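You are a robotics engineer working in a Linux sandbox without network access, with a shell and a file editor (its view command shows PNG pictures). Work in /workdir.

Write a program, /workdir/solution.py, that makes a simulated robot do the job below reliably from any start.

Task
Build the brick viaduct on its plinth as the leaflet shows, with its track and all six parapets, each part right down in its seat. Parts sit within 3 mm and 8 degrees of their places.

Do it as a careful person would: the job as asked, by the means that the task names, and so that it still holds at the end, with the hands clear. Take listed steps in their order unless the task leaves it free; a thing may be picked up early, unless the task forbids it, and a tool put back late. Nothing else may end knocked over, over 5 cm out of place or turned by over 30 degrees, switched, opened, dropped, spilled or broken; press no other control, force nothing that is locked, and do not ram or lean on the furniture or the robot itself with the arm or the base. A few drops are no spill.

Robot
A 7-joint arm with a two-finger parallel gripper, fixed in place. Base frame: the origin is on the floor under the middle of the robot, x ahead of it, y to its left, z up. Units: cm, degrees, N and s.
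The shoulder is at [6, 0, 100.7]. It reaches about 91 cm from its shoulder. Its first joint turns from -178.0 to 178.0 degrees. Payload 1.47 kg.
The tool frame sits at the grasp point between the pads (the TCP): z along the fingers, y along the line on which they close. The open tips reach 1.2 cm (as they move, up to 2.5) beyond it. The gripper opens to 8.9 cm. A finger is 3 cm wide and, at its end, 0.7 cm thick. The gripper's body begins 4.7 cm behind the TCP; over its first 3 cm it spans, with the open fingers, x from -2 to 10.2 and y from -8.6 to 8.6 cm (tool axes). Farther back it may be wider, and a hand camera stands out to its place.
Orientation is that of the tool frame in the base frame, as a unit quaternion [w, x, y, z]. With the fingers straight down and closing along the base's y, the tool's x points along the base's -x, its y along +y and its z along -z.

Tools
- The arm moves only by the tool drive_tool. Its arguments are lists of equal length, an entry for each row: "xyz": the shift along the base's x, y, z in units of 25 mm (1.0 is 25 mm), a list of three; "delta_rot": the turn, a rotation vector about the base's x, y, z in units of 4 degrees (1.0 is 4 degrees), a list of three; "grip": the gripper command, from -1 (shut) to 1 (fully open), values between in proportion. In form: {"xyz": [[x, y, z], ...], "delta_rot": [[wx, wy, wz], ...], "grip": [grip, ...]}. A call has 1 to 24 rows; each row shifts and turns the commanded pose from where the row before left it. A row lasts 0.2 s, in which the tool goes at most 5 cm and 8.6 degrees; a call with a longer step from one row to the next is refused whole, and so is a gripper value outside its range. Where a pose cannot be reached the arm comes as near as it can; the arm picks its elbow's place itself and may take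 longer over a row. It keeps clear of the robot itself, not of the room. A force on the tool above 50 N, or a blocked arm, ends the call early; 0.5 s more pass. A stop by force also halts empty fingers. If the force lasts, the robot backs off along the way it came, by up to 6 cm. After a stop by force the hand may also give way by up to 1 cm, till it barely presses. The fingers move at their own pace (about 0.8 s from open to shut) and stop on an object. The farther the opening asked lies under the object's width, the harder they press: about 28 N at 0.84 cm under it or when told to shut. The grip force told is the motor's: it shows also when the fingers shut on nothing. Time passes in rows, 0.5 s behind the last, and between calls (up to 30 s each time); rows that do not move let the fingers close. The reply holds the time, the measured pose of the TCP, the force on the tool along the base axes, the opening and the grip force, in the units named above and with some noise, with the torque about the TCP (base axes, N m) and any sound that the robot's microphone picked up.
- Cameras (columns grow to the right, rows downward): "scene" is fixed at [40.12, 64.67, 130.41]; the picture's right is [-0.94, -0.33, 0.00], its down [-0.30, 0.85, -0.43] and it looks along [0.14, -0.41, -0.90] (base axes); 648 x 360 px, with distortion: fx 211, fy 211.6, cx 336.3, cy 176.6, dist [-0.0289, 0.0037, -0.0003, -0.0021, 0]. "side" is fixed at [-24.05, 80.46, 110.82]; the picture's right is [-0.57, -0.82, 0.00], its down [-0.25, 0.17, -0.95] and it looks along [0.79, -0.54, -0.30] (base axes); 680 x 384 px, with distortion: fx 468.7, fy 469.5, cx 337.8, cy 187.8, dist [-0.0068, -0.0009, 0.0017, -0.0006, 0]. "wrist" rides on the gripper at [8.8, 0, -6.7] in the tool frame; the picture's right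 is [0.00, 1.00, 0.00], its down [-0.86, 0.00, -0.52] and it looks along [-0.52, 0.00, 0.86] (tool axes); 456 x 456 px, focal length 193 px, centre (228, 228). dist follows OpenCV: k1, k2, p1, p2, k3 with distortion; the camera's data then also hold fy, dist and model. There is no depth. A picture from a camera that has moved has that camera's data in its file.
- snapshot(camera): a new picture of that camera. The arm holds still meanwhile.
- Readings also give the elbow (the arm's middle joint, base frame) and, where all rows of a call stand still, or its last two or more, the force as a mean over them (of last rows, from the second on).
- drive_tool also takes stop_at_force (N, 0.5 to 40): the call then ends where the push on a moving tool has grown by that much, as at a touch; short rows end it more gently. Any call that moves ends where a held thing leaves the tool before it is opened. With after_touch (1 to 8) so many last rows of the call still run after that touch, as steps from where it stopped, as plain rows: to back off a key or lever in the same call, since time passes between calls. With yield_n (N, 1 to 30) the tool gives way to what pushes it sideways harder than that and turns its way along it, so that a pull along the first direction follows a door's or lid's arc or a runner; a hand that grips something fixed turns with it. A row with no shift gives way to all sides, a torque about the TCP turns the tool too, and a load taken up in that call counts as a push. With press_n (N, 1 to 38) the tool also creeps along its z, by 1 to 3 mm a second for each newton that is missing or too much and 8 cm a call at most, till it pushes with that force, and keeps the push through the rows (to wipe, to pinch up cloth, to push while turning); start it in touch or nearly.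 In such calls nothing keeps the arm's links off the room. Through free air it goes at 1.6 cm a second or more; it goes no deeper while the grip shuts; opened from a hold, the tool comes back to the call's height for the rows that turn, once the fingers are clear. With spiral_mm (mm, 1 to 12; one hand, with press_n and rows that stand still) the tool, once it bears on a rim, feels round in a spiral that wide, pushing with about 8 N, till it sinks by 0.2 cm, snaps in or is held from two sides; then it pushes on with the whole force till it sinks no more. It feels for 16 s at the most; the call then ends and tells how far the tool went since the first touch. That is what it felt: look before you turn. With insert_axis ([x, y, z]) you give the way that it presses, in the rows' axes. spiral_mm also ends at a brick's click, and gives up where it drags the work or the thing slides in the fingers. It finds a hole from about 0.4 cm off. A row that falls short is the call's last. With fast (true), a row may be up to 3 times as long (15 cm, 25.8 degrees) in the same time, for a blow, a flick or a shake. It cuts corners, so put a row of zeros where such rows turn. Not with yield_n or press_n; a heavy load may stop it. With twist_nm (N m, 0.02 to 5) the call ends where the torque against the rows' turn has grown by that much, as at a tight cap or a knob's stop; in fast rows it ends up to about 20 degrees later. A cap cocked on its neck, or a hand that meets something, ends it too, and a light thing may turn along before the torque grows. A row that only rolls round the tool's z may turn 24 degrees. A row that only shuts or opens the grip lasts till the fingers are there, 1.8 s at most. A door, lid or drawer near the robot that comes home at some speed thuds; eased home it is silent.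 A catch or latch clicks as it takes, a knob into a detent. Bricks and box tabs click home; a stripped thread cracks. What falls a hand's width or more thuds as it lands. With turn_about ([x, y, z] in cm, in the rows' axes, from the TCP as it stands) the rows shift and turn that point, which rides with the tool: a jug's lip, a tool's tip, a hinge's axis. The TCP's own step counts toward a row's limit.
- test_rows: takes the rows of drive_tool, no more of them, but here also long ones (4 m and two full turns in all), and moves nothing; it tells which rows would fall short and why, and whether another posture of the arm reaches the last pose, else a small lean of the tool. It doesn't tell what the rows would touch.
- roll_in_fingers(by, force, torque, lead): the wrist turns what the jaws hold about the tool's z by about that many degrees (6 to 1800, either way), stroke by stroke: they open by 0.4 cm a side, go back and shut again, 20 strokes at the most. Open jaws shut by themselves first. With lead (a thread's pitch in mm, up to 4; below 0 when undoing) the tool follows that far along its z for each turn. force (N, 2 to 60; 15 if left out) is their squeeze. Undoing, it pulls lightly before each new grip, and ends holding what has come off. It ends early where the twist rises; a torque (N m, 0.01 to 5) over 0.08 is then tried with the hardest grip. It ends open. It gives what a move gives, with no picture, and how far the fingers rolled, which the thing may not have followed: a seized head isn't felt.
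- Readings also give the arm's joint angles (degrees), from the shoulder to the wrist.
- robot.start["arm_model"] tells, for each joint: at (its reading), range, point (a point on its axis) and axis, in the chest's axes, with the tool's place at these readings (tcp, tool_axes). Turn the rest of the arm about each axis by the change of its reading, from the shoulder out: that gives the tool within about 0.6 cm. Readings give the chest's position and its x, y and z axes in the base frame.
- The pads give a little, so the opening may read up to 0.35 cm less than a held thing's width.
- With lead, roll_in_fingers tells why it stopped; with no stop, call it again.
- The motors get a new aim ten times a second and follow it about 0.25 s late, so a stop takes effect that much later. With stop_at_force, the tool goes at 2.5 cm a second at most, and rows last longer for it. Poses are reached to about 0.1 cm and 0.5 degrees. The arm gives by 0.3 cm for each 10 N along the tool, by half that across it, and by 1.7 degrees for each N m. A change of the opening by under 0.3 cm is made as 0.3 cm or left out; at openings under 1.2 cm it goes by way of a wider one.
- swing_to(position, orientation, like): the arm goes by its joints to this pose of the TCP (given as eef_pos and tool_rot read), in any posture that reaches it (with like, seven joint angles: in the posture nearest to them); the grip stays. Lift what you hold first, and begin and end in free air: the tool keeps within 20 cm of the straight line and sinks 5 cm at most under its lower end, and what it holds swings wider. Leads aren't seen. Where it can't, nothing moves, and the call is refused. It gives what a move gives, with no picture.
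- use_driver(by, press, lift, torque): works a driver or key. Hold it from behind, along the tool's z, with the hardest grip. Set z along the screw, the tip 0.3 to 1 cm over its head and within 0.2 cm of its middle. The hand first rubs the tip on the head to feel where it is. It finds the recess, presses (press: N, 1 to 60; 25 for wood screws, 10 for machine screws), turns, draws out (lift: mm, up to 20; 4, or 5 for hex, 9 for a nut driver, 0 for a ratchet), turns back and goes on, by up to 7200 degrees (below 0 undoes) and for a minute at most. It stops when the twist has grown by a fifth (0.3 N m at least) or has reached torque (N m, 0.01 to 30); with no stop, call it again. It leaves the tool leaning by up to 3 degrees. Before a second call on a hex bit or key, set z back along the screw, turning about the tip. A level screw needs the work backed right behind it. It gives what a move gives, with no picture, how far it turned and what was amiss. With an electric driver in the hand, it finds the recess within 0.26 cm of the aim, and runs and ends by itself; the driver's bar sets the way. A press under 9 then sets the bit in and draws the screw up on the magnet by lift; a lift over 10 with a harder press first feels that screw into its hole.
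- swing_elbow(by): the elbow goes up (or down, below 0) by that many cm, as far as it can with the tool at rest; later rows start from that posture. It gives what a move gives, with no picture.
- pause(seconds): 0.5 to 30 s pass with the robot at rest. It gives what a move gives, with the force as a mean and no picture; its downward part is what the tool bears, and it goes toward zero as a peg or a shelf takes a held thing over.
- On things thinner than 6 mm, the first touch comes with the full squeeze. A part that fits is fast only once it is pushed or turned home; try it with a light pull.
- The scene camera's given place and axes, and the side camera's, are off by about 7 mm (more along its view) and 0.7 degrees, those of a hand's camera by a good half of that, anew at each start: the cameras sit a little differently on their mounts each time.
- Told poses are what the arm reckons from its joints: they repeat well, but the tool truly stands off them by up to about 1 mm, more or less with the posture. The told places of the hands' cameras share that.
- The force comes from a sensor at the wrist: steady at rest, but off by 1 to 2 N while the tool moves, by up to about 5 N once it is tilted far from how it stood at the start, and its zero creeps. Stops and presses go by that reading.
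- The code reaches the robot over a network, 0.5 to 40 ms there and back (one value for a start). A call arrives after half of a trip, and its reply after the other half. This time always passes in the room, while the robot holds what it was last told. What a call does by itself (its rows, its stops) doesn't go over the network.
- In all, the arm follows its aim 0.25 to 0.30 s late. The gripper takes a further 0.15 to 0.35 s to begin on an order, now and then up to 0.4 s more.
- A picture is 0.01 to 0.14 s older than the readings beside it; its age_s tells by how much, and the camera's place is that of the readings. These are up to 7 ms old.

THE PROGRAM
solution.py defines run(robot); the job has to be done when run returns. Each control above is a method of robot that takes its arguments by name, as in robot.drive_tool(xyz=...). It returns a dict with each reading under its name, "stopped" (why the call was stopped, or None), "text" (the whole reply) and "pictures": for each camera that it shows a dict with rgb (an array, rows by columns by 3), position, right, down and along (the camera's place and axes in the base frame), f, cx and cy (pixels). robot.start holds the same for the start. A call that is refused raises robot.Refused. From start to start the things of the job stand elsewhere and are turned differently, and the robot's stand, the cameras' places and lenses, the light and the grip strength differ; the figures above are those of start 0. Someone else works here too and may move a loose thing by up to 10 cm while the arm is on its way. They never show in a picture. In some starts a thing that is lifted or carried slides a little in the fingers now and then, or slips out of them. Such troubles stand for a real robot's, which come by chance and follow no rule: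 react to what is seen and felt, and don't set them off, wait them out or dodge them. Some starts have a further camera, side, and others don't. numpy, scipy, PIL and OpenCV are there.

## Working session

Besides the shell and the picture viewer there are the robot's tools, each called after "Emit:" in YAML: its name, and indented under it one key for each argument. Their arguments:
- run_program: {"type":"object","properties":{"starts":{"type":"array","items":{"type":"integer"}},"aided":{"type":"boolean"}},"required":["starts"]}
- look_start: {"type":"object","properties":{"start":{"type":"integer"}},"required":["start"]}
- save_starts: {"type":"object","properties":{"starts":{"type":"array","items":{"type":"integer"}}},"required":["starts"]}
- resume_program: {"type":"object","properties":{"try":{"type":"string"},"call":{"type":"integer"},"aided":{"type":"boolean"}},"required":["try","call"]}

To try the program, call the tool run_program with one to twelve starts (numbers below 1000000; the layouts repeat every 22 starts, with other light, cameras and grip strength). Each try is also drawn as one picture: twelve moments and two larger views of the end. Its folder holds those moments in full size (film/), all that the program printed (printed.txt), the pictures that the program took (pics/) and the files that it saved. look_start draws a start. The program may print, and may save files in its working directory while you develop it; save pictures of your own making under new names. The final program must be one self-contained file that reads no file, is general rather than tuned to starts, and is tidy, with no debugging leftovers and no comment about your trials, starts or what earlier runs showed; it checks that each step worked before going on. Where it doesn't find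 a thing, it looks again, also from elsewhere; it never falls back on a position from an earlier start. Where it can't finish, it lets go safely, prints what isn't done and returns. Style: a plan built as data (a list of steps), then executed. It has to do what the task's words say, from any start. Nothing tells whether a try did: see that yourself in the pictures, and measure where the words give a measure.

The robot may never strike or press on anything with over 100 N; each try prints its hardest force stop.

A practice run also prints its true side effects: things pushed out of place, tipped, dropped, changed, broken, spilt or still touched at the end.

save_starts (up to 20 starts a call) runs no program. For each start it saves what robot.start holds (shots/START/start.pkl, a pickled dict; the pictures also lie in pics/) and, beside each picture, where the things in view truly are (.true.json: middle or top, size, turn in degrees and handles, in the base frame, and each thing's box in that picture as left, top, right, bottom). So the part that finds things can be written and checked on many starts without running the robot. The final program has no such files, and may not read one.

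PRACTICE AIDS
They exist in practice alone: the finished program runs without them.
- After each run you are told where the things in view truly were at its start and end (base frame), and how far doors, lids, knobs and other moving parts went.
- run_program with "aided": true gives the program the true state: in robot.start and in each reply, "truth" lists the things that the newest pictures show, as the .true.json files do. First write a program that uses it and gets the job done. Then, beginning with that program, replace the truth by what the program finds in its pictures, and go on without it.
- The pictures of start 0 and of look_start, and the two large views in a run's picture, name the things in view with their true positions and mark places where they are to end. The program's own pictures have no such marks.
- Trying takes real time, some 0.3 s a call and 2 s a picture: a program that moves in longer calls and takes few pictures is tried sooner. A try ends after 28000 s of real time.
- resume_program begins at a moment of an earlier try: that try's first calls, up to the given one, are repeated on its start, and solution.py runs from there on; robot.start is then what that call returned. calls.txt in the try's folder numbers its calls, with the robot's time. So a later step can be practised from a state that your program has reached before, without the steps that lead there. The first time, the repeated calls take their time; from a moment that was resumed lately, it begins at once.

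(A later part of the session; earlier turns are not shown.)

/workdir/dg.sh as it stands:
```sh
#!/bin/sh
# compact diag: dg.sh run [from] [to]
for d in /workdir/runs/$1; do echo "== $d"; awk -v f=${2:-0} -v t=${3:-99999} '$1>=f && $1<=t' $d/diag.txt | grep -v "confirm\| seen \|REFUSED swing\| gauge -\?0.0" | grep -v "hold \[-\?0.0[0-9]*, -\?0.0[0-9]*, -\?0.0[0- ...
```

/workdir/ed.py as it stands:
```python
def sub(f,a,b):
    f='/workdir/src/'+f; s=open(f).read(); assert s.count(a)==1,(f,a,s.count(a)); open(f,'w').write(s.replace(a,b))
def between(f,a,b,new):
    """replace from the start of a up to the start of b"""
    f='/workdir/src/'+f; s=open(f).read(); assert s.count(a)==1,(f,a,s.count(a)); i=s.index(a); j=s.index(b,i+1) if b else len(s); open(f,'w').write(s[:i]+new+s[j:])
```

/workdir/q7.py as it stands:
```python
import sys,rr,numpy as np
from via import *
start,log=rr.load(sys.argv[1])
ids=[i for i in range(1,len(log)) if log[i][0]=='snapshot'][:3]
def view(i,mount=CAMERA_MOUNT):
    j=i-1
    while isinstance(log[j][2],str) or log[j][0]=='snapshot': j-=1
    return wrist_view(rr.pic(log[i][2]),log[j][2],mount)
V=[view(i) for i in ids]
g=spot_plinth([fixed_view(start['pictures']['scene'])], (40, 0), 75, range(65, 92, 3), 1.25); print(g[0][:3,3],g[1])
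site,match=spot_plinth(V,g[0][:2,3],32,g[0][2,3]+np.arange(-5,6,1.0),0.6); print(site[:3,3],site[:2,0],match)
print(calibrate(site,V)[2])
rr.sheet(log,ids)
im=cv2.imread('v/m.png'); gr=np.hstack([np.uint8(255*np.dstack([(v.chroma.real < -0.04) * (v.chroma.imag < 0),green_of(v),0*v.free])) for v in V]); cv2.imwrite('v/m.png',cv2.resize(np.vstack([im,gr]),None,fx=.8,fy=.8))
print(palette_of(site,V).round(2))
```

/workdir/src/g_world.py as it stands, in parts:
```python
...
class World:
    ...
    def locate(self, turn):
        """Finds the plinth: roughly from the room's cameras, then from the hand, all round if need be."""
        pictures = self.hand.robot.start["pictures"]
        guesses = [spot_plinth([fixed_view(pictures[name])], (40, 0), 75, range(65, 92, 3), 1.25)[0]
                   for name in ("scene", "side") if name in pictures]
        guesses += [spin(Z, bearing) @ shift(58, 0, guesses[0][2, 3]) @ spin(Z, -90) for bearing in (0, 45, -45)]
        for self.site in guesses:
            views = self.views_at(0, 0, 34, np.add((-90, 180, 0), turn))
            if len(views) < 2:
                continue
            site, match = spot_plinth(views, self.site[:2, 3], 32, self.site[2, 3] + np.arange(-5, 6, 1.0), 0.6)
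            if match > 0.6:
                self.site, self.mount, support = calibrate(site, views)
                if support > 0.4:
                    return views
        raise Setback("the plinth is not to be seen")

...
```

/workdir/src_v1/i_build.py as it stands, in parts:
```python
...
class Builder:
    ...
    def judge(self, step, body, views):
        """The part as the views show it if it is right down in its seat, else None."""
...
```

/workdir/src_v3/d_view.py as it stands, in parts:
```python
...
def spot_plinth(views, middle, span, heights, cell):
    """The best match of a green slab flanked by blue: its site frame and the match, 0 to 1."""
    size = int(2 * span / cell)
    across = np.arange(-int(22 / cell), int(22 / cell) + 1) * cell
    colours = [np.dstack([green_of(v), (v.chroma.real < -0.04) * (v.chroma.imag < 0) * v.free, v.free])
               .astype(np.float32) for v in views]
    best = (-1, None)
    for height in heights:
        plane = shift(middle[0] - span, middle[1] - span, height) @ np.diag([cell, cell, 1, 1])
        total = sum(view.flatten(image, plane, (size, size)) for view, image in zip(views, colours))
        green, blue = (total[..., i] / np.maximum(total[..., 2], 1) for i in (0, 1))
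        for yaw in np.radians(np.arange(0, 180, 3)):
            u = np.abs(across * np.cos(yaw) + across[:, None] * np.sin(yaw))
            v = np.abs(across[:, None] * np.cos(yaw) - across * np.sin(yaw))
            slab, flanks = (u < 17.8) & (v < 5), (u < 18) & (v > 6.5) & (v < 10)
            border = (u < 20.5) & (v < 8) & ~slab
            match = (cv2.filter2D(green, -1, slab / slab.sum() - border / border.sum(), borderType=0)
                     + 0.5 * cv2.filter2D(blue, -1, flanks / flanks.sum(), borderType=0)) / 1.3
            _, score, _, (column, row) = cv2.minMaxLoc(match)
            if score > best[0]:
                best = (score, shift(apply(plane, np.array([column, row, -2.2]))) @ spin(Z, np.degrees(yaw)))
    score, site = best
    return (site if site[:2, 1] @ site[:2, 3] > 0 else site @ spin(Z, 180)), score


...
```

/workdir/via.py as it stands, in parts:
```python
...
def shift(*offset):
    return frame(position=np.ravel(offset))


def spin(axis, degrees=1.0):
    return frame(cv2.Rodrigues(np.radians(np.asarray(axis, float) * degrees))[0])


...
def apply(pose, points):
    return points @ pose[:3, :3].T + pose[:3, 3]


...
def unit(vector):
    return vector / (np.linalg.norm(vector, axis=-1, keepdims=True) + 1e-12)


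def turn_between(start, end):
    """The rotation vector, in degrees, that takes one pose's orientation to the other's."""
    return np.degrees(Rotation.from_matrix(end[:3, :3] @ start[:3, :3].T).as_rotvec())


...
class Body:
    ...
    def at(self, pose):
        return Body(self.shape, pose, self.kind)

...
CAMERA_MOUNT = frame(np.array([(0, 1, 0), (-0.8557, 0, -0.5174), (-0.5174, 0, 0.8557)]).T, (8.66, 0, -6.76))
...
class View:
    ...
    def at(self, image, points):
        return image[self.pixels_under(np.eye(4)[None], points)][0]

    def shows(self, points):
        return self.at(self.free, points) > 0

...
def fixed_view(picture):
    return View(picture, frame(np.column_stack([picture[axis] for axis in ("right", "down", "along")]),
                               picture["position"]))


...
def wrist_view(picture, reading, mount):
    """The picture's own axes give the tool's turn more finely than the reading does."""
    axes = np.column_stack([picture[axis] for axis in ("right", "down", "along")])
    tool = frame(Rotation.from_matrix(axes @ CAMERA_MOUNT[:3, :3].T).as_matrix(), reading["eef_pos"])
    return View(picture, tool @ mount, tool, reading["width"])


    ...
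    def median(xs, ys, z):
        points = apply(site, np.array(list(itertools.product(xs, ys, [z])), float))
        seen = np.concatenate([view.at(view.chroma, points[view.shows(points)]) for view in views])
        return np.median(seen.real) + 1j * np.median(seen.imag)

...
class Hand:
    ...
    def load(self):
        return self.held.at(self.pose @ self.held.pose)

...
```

Emit:
save_starts:
  starts: [120,121,122,123,124,125,126,127,128,129,130,131,132,133,134,135,136,137,138,139]

```text
shots/120: start.pkl, pics/000_scene.true.json, pics/000_wrist.true.json, pics/000_side.true.json
shots/121: start.pkl, pics/000_scene.true.json, pics/000_wrist.true.json, pics/000_side.true.json
shots/122: start.pkl, pics/000_scene.true.json, pics/000_wrist.true.json, pics/000_side.true.json
shots/123: start.pkl, pics/000_scene.true.json, pics/000_wrist.true.json, pics/000_side.true.json
shots/124: start.pkl, pics/000_scene.true.json, pics/000_wrist.true.json, pics/000_side.true.json
shots/125: start.pkl, pics/000_scene.true.json, pics/000_wrist.true.json, pics/000_side.true.json
shots/126: start.pkl, pics/000_scene.true.json, pics/000_wrist.true.json, pics/000_side.true.json
shots/127: start.pkl, pics/000_scene.true.json, pics/000_wrist.true.json, pics/000_side.true.json
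shots/128: start.pkl, pics/000_scene.true.json, pics/000_wrist.true.json, pics/000_side.true.json
shots/129: start.pkl, pics/000_scene.true.json, pics/000_wrist.true.json, pics/000_side.true.json
shots/130: start.pkl, pics/000_scene.true.json, pics/000_wrist.true.json, pics/000_side.true.json
shots/131: start.pkl, pics/000_scene.true.json, pics/000_wrist.true.json, pics/000_side.true.json
shots/132: start.pkl, pics/000_scene.true.json, pics/000_wrist.true.json, pics/000_side.true.json
shots/133: start.pkl, pics/000_scene.true.json, pics/000_wrist.true.json, pics/000_side.true.json
shots/134: start.pkl, pics/000_scene.true.json, pics/000_wrist.true.json, pics/000_side.true.json
shots/135: start.pkl, pics/000_scene.true.json, pics/000_wrist.true.json, pics/000_side.true.json
shots/136: start.pkl, pics/000_scene.true.json, pics/000_wrist.true.json, pics/000_side.true.json
shots/137: start.pkl, pics/000_scene.true.json, pics/000_wrist.true.json, pics/000_side.true.json
shots/138: start.pkl, pics/000_scene.true.json, pics/000_wrist.true.json, pics/000_side.true.json
shots/139: start.pkl, pics/000_scene.true.json, pics/000_wrist.true.json, pics/000_side.true.json
```

```bash
cd /workdir && cat > q8.py <<'E'
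import pickle,glob,json,os
from via import *
SITES={}
def true_site(s):
    # from the two tracks on their stands
    T={}
    for f in glob.glob(f'shots/{s%22}/pics/*.true.json'):
        d=json.load(open(f)); d=d if isinstance(d,list) else d.get('things',d)
        for t in d:
            if t['name']=='viaduct track': T[tuple(np.round(t['centre']))]=np.array(t['centre'])
    a,b=list(T.values())[:2]; x=unit(b-a); site=shift((a+b)/2)@spin(Z,np.degrees(np.arctan2(x[1],x[0])))
    if site[:2,1]@site[:2,3]<0: site=site@spin(Z,180)
    return site@shift(0,15.5,-1.1)
def med(v,site,xs,ys,z):
    p=apply(site,np.array(list(itertools.product(xs,ys,[z])),float)); p=p[v.shows(p)]
    if len(p)<12: return None
    c=v.at(v.chroma,p); return np.median(c.real)+1j*np.median(c.imag)
if __name__=='__main__':
  R={}
  for s in sorted(int(d) for d in os.listdir('shots')):
    st=pickle.load(open(f'shots/{s}/start.pkl','rb')); site=true_site(s)
    for n,p in st['pictures'].items():
        v=wrist_view(p,st,CAMERA_MOUNT) if n=='wrist' else fixed_view(p)
        r=[med(v,site,range(-17,18,2),(-11,-9,-7),0),med(v,site,[x for x in range(-17,18,2) if abs(x)>3],(-3.5,3.5),2.2),med(v,site,range(-30,30,3),(-23,),-1.2)]
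        if None not in r[:2]: R.setdefault(n,[]).append((s,*[np.nan if x is None else x for x in r]))
  for n,r in R.items():
    r=np.array(r); print(n,len(r))
    for k,nm in ((1,'board'),(2,'lawn'),(3,'table')): print('  ',nm,np.nanpercentile(r[:,k].real,(0,5,50,95,100)).round(2),np.nanpercentile(r[:,k].imag,(0,5,50,95,100)).round(2),'lean',np.nanpercentile(r[:,k].imag-r[:,k].real,(0,5,50,95,100)).round(2),'sum',np.nanpercentile(r[:,k].imag+r[:,k].real,(0,50,100)).round(2))
    if n=='wrist':
        o=np.argsort((r[:,1].real+r[:,1].imag)); print([(int(x[0].real),np.round(x[1],2),round(abs(x[2]-x[1]),2)) for x in r[np.r_[o[:3],o[-4:]]]])
E
python q8.py
```

```text
scene 68
   board [-0.17 -0.15 -0.1  -0.04 -0.03] [-0.2  -0.18 -0.14 -0.08 -0.08] lean [-0.1  -0.07 -0.03  0.02  0.03] sum [-0.35 -0.24 -0.11]
   lawn [-0.14 -0.11 -0.07 -0.02  0.06] [0.   0.37 0.7  0.79 0.8 ] lean [0.03 0.45 0.78 0.85 0.87] sum [-0.03  0.63  0.83]
   table [0.18 0.19 0.24 0.31 0.32] [0.21 0.25 0.31 0.37 0.39] lean [0.   0.02 0.07 0.12 0.14] sum [0.39 0.55 0.71]
wrist 66
   board [-0.21 -0.15 -0.1  -0.05 -0.03] [-0.2  -0.18 -0.13 -0.09 -0.08] lean [-0.1  -0.08 -0.03  0.01  0.02] sum [-0.41 -0.23 -0.13]
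   lawn [-0.2  -0.12 -0.07 -0.02  0.  ] [0.29 0.65 0.75 0.8  0.81] lean [0.35 0.71 0.81 0.87 0.91] sum [0.24 0.69 0.8 ]
   table [0.12 0.19 0.25 0.29 0.31] [0.   0.25 0.32 0.37 0.38] lean [0.   0.02 0.08 0.12 0.14] sum [0.37 0.57 0.66]
[(122, np.complex128(-0.21-0.2j), np.float64(0.85)), (119, np.complex128(-0.17-0.18j), np.float64(0.87)), (5, np.complex128(-0.14-0.2j), np.float64(0.85)), (23, np.complex128(-0.03-0.13j), np.float64(0.87)), (17, np.complex128(-0.07-0.08j), np.float64(0.89)), (123, np.complex128(-0.04-0.11j), np.float64(0.9)), (111, np.complex128(-0.03-0.1j), np.float64(0.9))]
side 68
   board [-0.16 -0.15 -0.1  -0.02  0.02] [-0.21 -0.19 -0.13 -0.07 -0.04] lean [-0.11 -0.08 -0.03  0.    0.03] sum [-0.34 -0.23 -0.02]
   lawn [-0.14 -0.11 -0.07  0.02  0.18] [0.06 0.3  0.71 0.78 0.82] lean [0.11 0.36 0.77 0.85 0.86] sum [-0.02  0.63  0.82]
   table [0.18 0.2  0.25 0.32 0.36] [0.23 0.27 0.32 0.39 0.41] lean [-0.    0.02  0.08  0.11  0.14] sum [0.43 0.58 0.74]
```

```bash
cd /workdir && python - <<'E'
from ed import *
sub('d_view.py','(v.chroma.real < -0.04) * (v.chroma.imag < 0) * v.free','(v.chroma.real + v.chroma.imag < 0.03) * v.free')
sub('g_world.py','if match > 0.6:','if match > 0.5:')
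E
sh mk.sh; cat > q9.py <<'E'
from q8 import *
bad=0
for s in sorted(int(d) for d in os.listdir('shots'))[int(sys.argv[1])::2]:
    st=pickle.load(open(f'shots/{s}/start.pkl','rb')); site=true_site(s); o=[]
    for n in ('scene','side'):
        g,m=spot_plinth([fixed_view(st['pictures'][n])], (40, 0), 75, range(65, 92, 3), 1.25); o.append((n,np.round((g-site)[:3,3]).tolist(),round(turn_between(site,g)[2]),round(m,2)))
    if np.abs(o[0][1]).max()>3 or abs(o[0][2])>6 or np.abs(o[1][1]).max()>6: print(s,o,flush=True)
E
sed -i '1a import sys' q9.py; (timeout 560 python q9.py 0 > o1.txt & timeout 560 python q9.py 1 > o2.txt; wait); cat o1.txt o2.txt; python q7.py 021_start23
```

```text
0 [('scene', [-2.0, 3.0, 3.0], 0, 0.96), ('side', [9.0, -6.0, -3.0], 3, 0.71)]
6 [('scene', [-0.0, 1.0, 3.0], 0, 0.94), ('side', [8.0, -3.0, -3.0], 0, 0.78)]
10 [('scene', [0.0, -4.0, 3.0], 0, 0.81), ('side', [8.0, -4.0, -3.0], 0, 0.77)]
12 [('scene', [-1.0, 4.0, 3.0], 0, 0.97), ('side', [-1.0, -5.0, 3.0], 0, 0.82)]
16 [('scene', [-0.0, 2.0, 3.0], 0, 0.94), ('side', [-8.0, 1.0, 3.0], 0, 0.82)]
18 [('scene', [-3.0, 1.0, 6.0], 0, 0.95), ('side', [4.0, -3.0, -0.0], 3, 0.67)]
20 [('scene', [-0.0, -1.0, -0.0], 0, 0.94), ('side', [-8.0, 0.0, 3.0], 0, 0.81)]
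104 [('scene', [-3.0, 2.0, 3.0], 0, 0.97), ('side', [-7.0, 1.0, 3.0], 3, 0.79)]
108 [('scene', [-0.0, 3.0, 6.0], 0, 0.95), ('side', [-5.0, 2.0, 3.0], 0, 0.89)]
110 [('scene', [-2.0, -11.0, 6.0], 0, 0.67), ('side', [1.0, -1.0, -0.0], 0, 0.73)]
116 [('scene', [-2.0, -1.0, -0.0], 0, 0.88), ('side', [7.0, -1.0, -3.0], 0, 0.76)]
120 [('scene', [-2.0, -4.0, 3.0], 0, 0.81), ('side', [-1.0, 1.0, -0.0], 0, 0.78)]
124 [('scene', [-2.0, 6.0, 6.0], 0, 0.87), ('side', [-3.0, 3.0, -0.0], 0, 0.83)]
126 [('scene', [-0.0, -1.0, -0.0], 0, 0.98), ('side', [-8.0, 1.0, 3.0], 0, 0.84)]
128 [('scene', [-1.0, -0.0, -0.0], 0, 0.93), ('side', [9.0, -4.0, -3.0], 3, 0.65)]
3 [('scene', [2.0, 1.0, -0.0], 0, 0.86), ('side', [-2.0, 8.0, 3.0], 0, 0.84)]
9 [('scene', [-2.0, -5.0, 3.0], 0, 0.9), ('side', [-1.0, 0.0, -0.0], 0, 0.83)]
13 [('scene', [0.0, 1.0, 3.0], 0, 0.94), ('side', [10.0, -9.0, -3.0], 6, 0.64)]
17 [('scene', [-1.0, -5.0, 3.0], 0, 0.89), ('side', [-8.0, 2.0, 3.0], 0, 0.85)]
23 [('scene', [-1.0, -1.0, -0.0], 0, 0.84), ('side', [-7.0, 3.0, 3.0], 0, 0.89)]
101 [('scene', [-1.0, -1.0, 3.0], 0, 0.86), ('side', [-9.0, 0.0, 3.0], 0, 0.77)]
119 [('scene', [-1.0, -4.0, 3.0], 0, 0.91), ('side', [0.0, -1.0, -0.0], 0, 0.82)]
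123 [('scene', [-2.0, -4.0, 3.0], 0, 0.78), ('side', [-4.0, 1.0, 3.0], 0, 0.81)]
125 [('scene', [2.0, 0.0, -0.0], 0, 0.93), ('side', [-8.0, 3.0, 3.0], 0, 0.83)]
127 [('scene', [-3.0, 0.0, 3.0], 0, 0.95), ('side', [-8.0, 2.0, 3.0], 0, 0.81)]
133 [('scene', [-2.0, 3.0, 3.0], 0, 0.93), ('side', [-3.0, -9.0, 6.0], 0, 0.79)]
137 [('scene', [-2.0, 3.0, 3.0], 0, 0.93), ('side', [8.0, -6.0, -3.0], 0, 0.74)]
[58.75 23.75 74.8 ] 0.8354036211967468
[59.15 24.75 75.6 ] [ 0.70710678 -0.70710678] 0.8866237998008728
0.8522471907235082
[-0.03-0.13j  0.19+0.1j   0.39+0.19j  0.22+0.24j  0.31+0.32j  0.3 +0.36j
 -0.  +0.75j]
```

```bash
cd /workdir && python - <<'E'
from ed import *
sub('g_world.py','np.arange(-5, 6, 1.0)','np.arange(-8, 6, 1.0)')
E
sh mk.sh; cat > dq.sh <<'E'
#!/bin/sh
./dg.sh "$1" $2 $3 | grep -v "insert.*gap -\?0.[01]\| judge.*\[-\?0.0[0-9]*\(,-\?0.0[0-9]*\)\?\]\|seat cost [012]\|insert \[0,0\]\| stand .* -\?0.0"
E
chmod +x dq.sh; ./dq.sh '021_start[24][246]'
```

```text
== /workdir/runs/021_start24
 121 214 P pie(-52.6,-4.01,1.25 y96 t90) pie(-36.00,5.50,5.45 y-60 t0) cost 6.9 w2.0 o3.8 t20>70 sq1
 517 809 P par(42.2,-2.48,0.85 y141 t0) par(-36.00,-9.50,0.85 y120 t0) cost 3.0 w0.7 o2.5 t7>7 sq0
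 528 826 hold [-0.26,-0.06,0.57] [-1.1,-0.0,0.7] [1.12,1.03,0.94,0.89,1.15,1.16,0.94] e[0.25,-0.29,-0.61] t8
 536 842 stand par(-35.9,-9.47,0.28 y120 t0) -0.57
 592 919 !! the viaduct is built
== /workdir/runs/021_start26
 275 447 P dec(-44.3,-13.00,-0.17 y90 t18) drag [-5.8,1.6] t0
 340 548 P tra(-8.5,-15.50,1.10 y0 t0) seat cost 3.0 w2.5 o4.3 t0>0 sq1
 448 715 P par(45.1,-5.10,-0.35 y87 t0) seat cost 3.8 w0.6 o2.4 t20>20 sq1
 482 767 P par(36.5,-11.08,0.29 y3 t90) drag [-25.5,0.0] t0
 502 804 P par(13.1,-10.88,0.29 y2 t90) par(-33.00,-2.00,4.39 y-90 t90) cost 8.0 w1.7 o3.5 t20>70 sq1
 535 857 P par(-33.0,-1.97,4.39 y139 t90) seat cost 6.9 w0.6 o2.4 t58>32 sq1
 569 911 P par(46.3,-18.09,-0.91 y42 t90) par(-33.00,-2.00,4.39 y-120 t90) cost 8.5 w1.7 o3.5 t20>70 sq1
 572 918 sight [-0.07,0.0,0.0] 0.44 e[-0.14,0.03,-0.04] t89
 603 974 P par(-32.9,-1.77,4.39 y57 t90) seat cost 6.4 w0.6 o2.4 t58>32 sq1
 649 1044 !! the viaduct is built
== /workdir/runs/021_start42
 97 178 STOP stopped in row 6: the held thing left the tool; the commanded pose is now the measured one
 97 178 !! a pier has left the fingers
 170 289 hold [0.04,0.01,0.23] [0.0,-0.4,0.0] [0.93,0.56,0.62,0.65,0.96,0.79] e[-0.1,-0.01,0.02] t0
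 205 343 P arc(43.2,10.88,1.20 y120 t0) arc(27.00,0.50,2.40 y-120 t0) cost 4.8 w4.3 o6.1 t25>25 sq0
 216 360 hold [0.05,-0.12,0.05] [2.6,1.8,4.3] [0.67,0.36,0.35,0.48,0.53,0.96,0.6,0.75] e[-0.07,0.05,0.01] t1
 361 577 P tra(-8.4,-15.42,1.10 y-0 t0) seat cost 3.1 w2.5 o4.3 t0>0 sq1
 570 877 !! the viaduct is built
```

Emit:
run_program:
  starts: [111,123,119,110]
  aided: true

```text
start 111: the program ran to its end; ended at 1241 s after 786 calls; force stops 0; side effects: none; picture: runs/024_start111/film.png
truly, at the start (base frame, cm): viaduct abutment middle [34.6, 57.9, 81.6], turned -111.0 degrees; viaduct pier middle [30.4, 50.2, 80.6], turned -45.0 degrees; viaduct track middle [42.4, 19.8, 76.3], turned -45.0 degrees; viaduct abutment middle [45.2, 46.8, 81.6], turned 67.0 degrees; viaduct pier middle [20.7, 56.9, 76.4], turned 56.0 degrees; viaduct track middle [54.4, 7.8, 76.3], turned -45.0 degrees; viaduct arch middle [82.0, 11.3, 77.6], turned -45.0 degrees; deck slab middle [21.1, 45.9, 75.8], turned -57.0 degrees; parapet wall middle [65.5, -5.4, 76.4], turned -45.0 degrees; parapet wall middle [73.8, -13.7, 76.4], turned -45.0 degrees; viaduct arch middle [90.2, 3.2, 77.6], turned -45.0 degrees; deck slab middle [27.9, 36.4, 75.8], turned 45.0 degrees; parapet wall middle [68.3, -2.5, 76.4], turned -45.0 degrees; parapet wall middle [79.6, -10.8, 75.8], turned 141.0 degrees; viaduct arch middle [80.3, 1.1, 77.6], turned -45.0 degrees; deck slab middle [30.3, 26.4, 75.8], turned 28.0 degrees
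truly, at the end (base frame, cm): viaduct abutment middle [49.2, 35.0, 83.0], turned -45.0 degrees; viaduct pier middle [56.2, 27.9, 82.0], turned -45.0 degrees; viaduct track middle [54.6, 29.6, 88.5], turned -45.0 degrees; viaduct abutment middle [69.7, 14.5, 83.0], turned 135.0 degrees; viaduct pier middle [62.6, 21.5, 82.0], turned -45.0 degrees; viaduct track middle [64.1, 19.9, 88.5], turned -45.0 degrees; viaduct arch middle [59.4, 24.7, 85.2], turned -45.0 degrees; deck slab middle [59.4, 24.7, 87.8], turned -45.0 degrees; parapet wall middle [67.3, 19.9, 88.8], turned -45.0 degrees; parapet wall middle [61.0, 26.3, 88.8], turned -45.0 degrees; viaduct arch middle [65.8, 18.4, 85.2], turned 135.0 degrees; deck slab middle [53.1, 31.1, 87.8], turned 135.0 degrees; parapet wall middle [51.5, 29.4, 88.8], turned -45.0 degrees; parapet wall middle [57.8, 23.1, 88.8], turned 135.0 degrees; viaduct arch middle [53.0, 31.1, 85.2], turned -45.0 degrees; deck slab middle [65.7, 18.3, 87.8], turned -45.0 degrees
a deck has left the fingers
the viaduct is built
calls 786 sim 1241 real 1070 cpu 71

start 123: the program ran to its end; ended at 958 s after 629 calls; force stops 0; side effects: none; picture: runs/024_start123/film.png
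truly, at the start (base frame, cm): viaduct abutment middle [24.0, 49.6, 81.6], turned -135.0 degrees; viaduct pier middle [17.3, 47.6, 80.6], turned -95.0 degrees; viaduct track middle [35.4, 19.8, 76.3], turned -45.0 degrees; viaduct abutment middle [37.8, 45.5, 81.6], turned 44.0 degrees; viaduct pier middle [31.7, 40.7, 80.6], turned 121.0 degrees; viaduct track middle [47.4, 7.8, 76.3], turned -45.0 degrees; viaduct arch middle [75.0, 11.3, 77.6], turned -45.0 degrees; deck slab middle [10.0, 42.6, 75.8], turned 130.0 degrees; parapet wall middle [58.4, -5.4, 76.4], turned -45.0 degrees; parapet wall middle [66.8, -13.7, 76.4], turned -45.0 degrees; viaduct arch middle [84.4, -1.7, 77.6], turned 37.0 degrees; deck slab middle [20.9, 36.4, 75.8], turned 45.0 degrees; parapet wall middle [74.9, 0.5, 76.0], turned -54.0 degrees; parapet wall middle [75.9, -15.5, 75.1], turned 123.0 degrees; viaduct arch middle [67.5, 6.4, 77.6], turned 59.0 degrees; deck slab middle [26.9, 30.4, 75.8], turned 45.0 degrees
truly, at the end (base frame, cm): viaduct abutment middle [62.6, 14.5, 83.0], turned 135.0 degrees; viaduct pier middle [55.6, 21.6, 82.0], turned -45.0 degrees; viaduct track middle [57.2, 19.9, 88.5], turned -45.0 degrees; viaduct abutment middle [42.1, 35.0, 83.0], turned -45.0 degrees; viaduct pier middle [49.2, 27.9, 82.0], turned 135.0 degrees; viaduct track middle [47.7, 29.5, 88.5], turned -45.0 degrees; viaduct arch middle [52.4, 24.7, 85.2], turned -45.0 degrees; deck slab middle [52.4, 24.7, 87.8], turned 135.0 degrees; parapet wall middle [54.1, 26.3, 88.8], turned -45.0 degrees; parapet wall middle [60.4, 20.0, 88.8], turned -45.0 degrees; viaduct arch middle [58.8, 18.4, 85.2], turned -45.0 degrees; deck slab middle [46.1, 31.1, 87.8], turned -45.0 degrees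; parapet wall middle [47.7, 32.7, 88.8], turned -45.0 degrees; parapet wall middle [57.2, 16.8, 88.8], turned -45.0 degrees; viaduct arch middle [46.0, 31.1, 85.2], turned 135.0 degrees; deck slab middle [58.8, 18.4, 87.8], turned 135.0 degrees
a deck is not where it was
the right deck does not go into its seat
a deck has left the fingers
a deck has left the fingers
the viaduct is built
calls 629 sim 958 real 816 cpu 57

start 119: the program ran to its end; ended at 1551 s after 949 calls; force stops 0; side effects: vd arch2 is still touched; vd pier0 is still touched; picture: runs/024_start119/film.png
truly, at the start (base frame, cm): viaduct abutment middle [29.7, 56.6, 81.6], turned -45.0 degrees; viaduct pier middle [16.6, 52.7, 79.4], turned -24.0 degrees; viaduct track middle [35.4, 19.8, 76.3], turned -45.0 degrees; viaduct abutment middle [32.8, 38.8, 81.6], turned 41.0 degrees; viaduct pier middle [41.3, 46.7, 80.6], turned 40.0 degrees; viaduct track middle [47.4, 7.8, 76.3], turned -45.0 degrees; viaduct arch middle [68.5, 7.8, 77.6], turned 55.0 degrees; deck slab middle [10.2, 39.3, 75.8], turned 56.0 degrees; parapet wall middle [58.4, -5.4, 76.4], turned -45.0 degrees; parapet wall middle [81.7, -9.9, 74.8], turned 63.0 degrees; viaduct arch middle [87.3, -1.5, 77.0], turned -4.0 degrees; deck slab middle [28.4, 45.3, 75.8], turned 51.0 degrees; parapet wall middle [61.2, -2.5, 76.4], turned -45.0 degrees; parapet wall middle [69.6, -10.9, 76.4], turned -45.0 degrees; viaduct arch middle [73.2, 1.1, 77.6], turned -45.0 degrees; deck slab middle [26.9, 30.4, 75.8], turned 45.0 degrees
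truly, at the end (base frame, cm): viaduct abutment middle [42.1, 35.0, 83.0], turned -45.0 degrees; viaduct pier middle [16.8, 46.3, 80.7], turned -94.0 degrees; viaduct track middle [35.4, 19.8, 76.3], turned -45.0 degrees; viaduct abutment middle [62.6, 14.5, 83.0], turned 135.0 degrees; viaduct pier middle [55.5, 21.6, 82.0], turned -45.0 degrees; viaduct track middle [47.4, 7.8, 76.3], turned -45.0 degrees; viaduct arch middle [51.6, 25.0, 79.8], turned -44.0 degrees; deck slab middle [55.9, 34.2, 75.8], turned 132.0 degrees; parapet wall middle [58.4, -5.4, 76.4], turned -45.0 degrees; parapet wall middle [81.7, -9.9, 74.8], turned 63.0 degrees; viaduct arch middle [58.7, 18.4, 85.2], turned -45.0 degrees; deck slab middle [28.4, 45.3, 75.8], turned 51.0 degrees; parapet wall middle [61.2, -2.5, 76.4], turned -45.0 degrees; parapet wall middle [69.6, -10.9, 76.4], turned -45.0 degrees; viaduct arch middle [16.6, 39.9, 83.3], turned -105.0 degrees; deck slab middle [26.9, 30.4, 75.8], turned 45.0 degrees
a arch has left the fingers
a deck has left the fingers
no arch is in sight
no arch is in sight
no pier is in sight
no pier is in sight
CAP
calls 949 sim 1551 real 1289 cpu 197

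start 110: the program ran to its end; ended at 1383 s after 916 calls; force stops 0; side effects: none; picture: runs/024_start110/film.png
truly, at the start (base frame, cm): viaduct abutment middle [33.4, 64.2, 81.6], turned 90.0 degrees; viaduct pier middle [33.5, 51.1, 80.6], turned 60.0 degrees; viaduct track middle [42.4, 26.9, 76.3], turned -45.0 degrees; viaduct abutment middle [40.8, 48.3, 81.6], turned 165.0 degrees; viaduct pier middle [45.8, 53.6, 80.6], turned -92.0 degrees; viaduct track middle [54.4, 14.8, 76.3], turned -45.0 degrees; viaduct arch middle [84.1, 12.9, 77.6], turned 141.0 degrees; deck slab middle [19.3, 53.0, 75.7], turned 26.0 degrees; parapet wall middle [65.5, 1.7, 76.4], turned -45.0 degrees; parapet wall middle [79.4, 19.2, 76.0], turned -153.0 degrees; viaduct arch middle [88.8, -0.1, 77.0], turned -167.0 degrees; deck slab middle [26.0, 43.9, 75.8], turned -98.0 degrees; parapet wall middle [68.3, 4.5, 76.4], turned -45.0 degrees; parapet wall middle [82.1, -9.0, 74.8], turned -130.0 degrees; viaduct arch middle [80.3, 8.1, 77.6], turned -45.0 degrees; deck slab middle [33.9, 37.5, 75.8], turned 45.0 degrees
truly, at the end (base frame, cm): viaduct abutment middle [69.6, 21.6, 83.0], turned 135.0 degrees; viaduct pier middle [62.6, 28.7, 82.0], turned 135.0 degrees; viaduct track middle [64.6, 48.4, 74.4], turned -47.0 degrees; viaduct abutment middle [49.2, 42.1, 83.0], turned -45.0 degrees; viaduct pier middle [56.2, 35.1, 82.0], turned -45.0 degrees; viaduct track middle [54.6, 36.6, 88.5], turned -45.0 degrees; viaduct arch middle [59.4, 31.9, 85.2], turned 135.0 degrees; deck slab middle [65.8, 25.5, 87.8], turned 135.0 degrees; parapet wall middle [65.5, 1.7, 76.4], turned -45.0 degrees; parapet wall middle [79.4, 19.2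, 76.0], turned -153.0 degrees; viaduct arch middle [65.8, 25.5, 85.2], turned 135.0 degrees; deck slab middle [59.4, 31.9, 87.8], turned -45.0 degrees; parapet wall middle [68.3, 4.5, 76.4], turned -45.0 degrees; parapet wall middle [82.1, -9.0, 74.8], turned -130.0 degrees; viaduct arch middle [53.1, 38.2, 85.2], turned -45.0 degrees; deck slab middle [53.0, 38.2, 87.8], turned 135.0 degrees
the fingers missed a deck
a track has left the fingers
no track is in sight
no track is in sight
no track is in sight
no track is in sight
CAP
calls 916 sim 1383 real 1068 cpu 80
```

```bash
cd /workdir; ls; ls runs | tail -20; wc -l src/*.py; ./dq.sh 024_start119 | head -120
```

```text
__pycache__
big.py
cal.pkl
col.pkl
dev.py
devrun.py
dg.sh
dq.sh
ed.py
exp1.py
exp2.py
kin.py
lay.py
m
m1.py
m2.py
m3.py
meas.py
mk.sh
mont.py
n
o1.txt
o2.txt
pics
prof
q1.py
q2.py
q3.py
q4.py
q5.py
q6.py
q7.py
q8.py
q9.py
rr.py
runs
shots
solution.py
src
src_v1
src_v2
src_v3
start0
t1.py
t10.py
t11.py
t12.py
t13.py
t2.py
t3.py
t4.py
t5.py
t6.py
t7.py
t8.py
t9.py
tr.py
v
via.py
018_start12
018_start15
018_start19
018_start3
019_start12
019_start13
019_start19
019_start4
020_start13
020_start18
020_start19
020_start7
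021_start23
021_start24
021_start26
021_start42
024_start110
024_start111
024_start119
024_start123
   124 src/a_geom.py
   165 src/b_kit.py
    33 src/c_hand.py
   242 src/d_view.py
   298 src/e_find.py
   245 src/f_arm.py
   147 src/g_world.py
   403 src/h_plan.py
   395 src/i_build.py
  2052 total
== /workdir/runs/024_start119
 59 134 insert [0,1] gap 0.41 seat [-0.03,0.0]
 135 244 hold [0.01,-0.0,0.64] [-0.1,0.6,0.0] [0.97,0.64,0.92,1.02,0.87] e[-0.15,0.01,-0.11] t1
 184 318 hold [-0.09,-0.0,0.28] [0.0,-0.3,0.0] [0.95,0.65,0.78,1.03,0.62,0.89] e[-0.14,0.0,0.04] t0
 207 352 P arc(43.1,6.11,1.57 y41 t9) seat cost 3.6 w4.0 o5.8 t23>32 sq1
 216 365 STOP the held thing left the tool; the commanded pose is now the measured one
 216 365 !! a arch has left the fingers
 258 432 STOP the held thing left the tool; the commanded pose is now the measured one
 258 432 !! a deck has left the fingers
 266 444 MISSING ['arch','arch','deck']
 290 485 MISSING ['arch','arch','arch','deck']
 295 495 judge arc(-9.0,0.03,9.95 y0 t0) 0 [1.24] e[-0.15,-0.07,-0.07] t0
 295 495 !! no arch is in sight
 324 536 MISSING ['arch','arch','arch','deck']
 329 546 judge arc(-9.0,0.03,9.95 y0 t0) 0 [1.44] e[-0.15,-0.07,-0.07] t0
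 329 546 !! no arch is in sight
 356 585 MISSING ['pier','arch','arch','arch','deck']
 361 599 judge pie(-4.5,0.00,6.85 y-0 t0) 0 [1.33] e[-0.07,-0.02,0.03] t0
 361 599 !! no pier is in sight
 390 640 MISSING ['pier','arch','arch','arch','deck']
 395 653 judge pie(-4.5,0.00,6.85 y-0 t0) 0 [1.16] e[-0.07,-0.02,0.03] t0
 395 653 !! no pier is in sight
 422 692 MISSING ['arch','arch','arch']
 428 719 MISSING ['arch','arch']
 428 719 P pie(-6.5,-1.30,8.12 y85 t100) pie(-36.00,-14.50,5.45 y60 t0) cost 6.1 w2.0 o3.8 t43>58 sq1
 432 730 sight [0.0,-0.02,0.0] 0.44 e[-2.12,-1.33,1.31] t0
 434 732 !! the hand fell short
 464 774 MISSING ['arch','arch']
 464 774 P arc(-5.4,1.05,8.22 y179 t12) drag [-13.0,7.5] t0
 480 812 MISSING ['arch']
 486 827 MISSING ['arch','arch']
 492 841 MISSING ['abutment']
 492 841 P pie(-1.4,0.68,9.80 y65 t80) pie(30.00,3.00,5.45 y60 t0) cost 5.2 w4.9 o6.7 t35>58 sq1
 496 855 sight [0.08,0.06,-0.0] 0.45 
 499 860 !! the fingers missed a pier
 515 895 P abu(-22.2,0.07,3.35 y179 t102) seat cost 6.4 w5.2 o7.0 t70>32 sq1
 546 948 P arc(-1.8,0.26,6.94 y6 t89) arc(-36.00,-14.50,4.59 y-69 t89) cost 12.9 w4.8 o6.6 t1>1 sq1
 565 977 stand arc(-35.9,-14.49,5.57 y-39 t89) 0.96
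 574 991 MISSING ['arch']
 580 1002 MISSING ['arch']
 586 1011 MISSING ['arch']
 586 1011 P pie(-2.2,0.12,3.20 y-56 t90) pie(30.00,3.00,1.00 y-160 t90) cost 12.5 w4.9 o6.7 t10>10 sq1
 593 1024 !! the fingers missed a pier
 604 1041 MISSING ['arch']
 631 1088 MISSING ['arch','arch']
 636 1098 sight [-0.02,-0.02,0.0] 0.41 e[0.03,-0.06,0.84] t0
 652 1120 insert [0,1] gap 0.82 seat [-0.03,0.01]
 657 1124 insert [0,2] gap 1.62 seat [-0.03,0.04]
 661 1126 insert [0,3] gap 1.62 seat [-0.04,-0.01]
 665 1129 insert [0,4] gap 1.6 seat [-0.04,-0.0]
 669 1132 insert [0,5] gap 1.55 seat [-0.02,0.01]
 673 1135 insert [0,6] gap 1.57 seat [-0.03,0.01]
 677 1138 insert [0,7] gap 1.62 seat [-0.04,0.03]
 681 1140 insert [0,8] gap 1.6 seat [-0.03,0.01]
 685 1143 insert [0,9] gap 1.62 seat [-0.02,-0.0]
 686 1144 !! the left abutment does not go into its seat
 692 1152 !! a abutment has met something on its way down
 696 1154 hold [-0.13,-0.08,0.04] [0.3,-0.6,-0.2] [0.57,0.28,0.44,0.48,0.35,0.33] e[-0.12,0.07,-1.44] t4
 698 1157 stand abu(-36.3,-13.87,9.83 y120 t1) 3.38
 707 1172 MISSING ['arch','arch']
 713 1182 MISSING ['arch','arch']
 737 1216 MISSING ['arch']
 743 1235 MISSING ['arch']
 743 1235 P abu(-33.2,-16.04,2.00 y-52 t90) abu(30.00,3.00,6.45 y60 t0) cost 4.9 w4.9 o6.7 t32>58 sq1
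 775 1301 MISSING ['arch']
 799 1331 insert [0,1] gap 0.74 seat [-0.01,0.01]
 804 1336 insert [0,2] gap 0.69 seat [-0.01,0.02]
 809 1340 insert [0,3] gap 0.74 seat [-0.02,0.0]
 815 1346 insert [0,4] gap 0.66 seat [-0.02,0.0]
 835 1370 P pie(-2.5,-0.02,3.20 y92 t90) pie(30.00,3.00,1.00 y-13 t90) cost 13.8 w4.9 o6.7 t10>10 sq1
 839 1378 sight [-0.06,0.04,-0.0] 0.48 
 843 1384 !! the fingers missed a pier
 854 1400 P pie(-2.7,-0.26,3.20 y-15 t90) pie(30.00,3.00,1.00 y-120 t90) cost 15.3 w4.9 o6.7 t10>10 sq1
 862 1413 !! the fingers missed a pier
 873 1428 P pie(-2.3,-0.10,3.20 y-2 t90) pie(30.00,3.00,1.00 y-107 t90) cost 15.1 w4.9 o6.7 t20>20 sq1
 880 1440 !! the fingers missed a pier
 890 1453 P pie(-2.5,-0.36,3.20 y-174 t90) pie(30.00,3.00,1.00 y111 t90) cost 16.7 w5.3 o7.1 t15>15 sq0
 898 1470 !! the fingers missed a pier
 908 1487 MISSING ['arch']
 934 1520 MISSING ['arch','arch']
 934 1520 P arc(-9.0,0.54,6.34 y31 t90) arc(-36.00,-14.50,2.40 y-60 t0) cost 4.0 w4.0 o5.8 t44>46 sq1
 949 1551 !! a arch has met something on its way down
```

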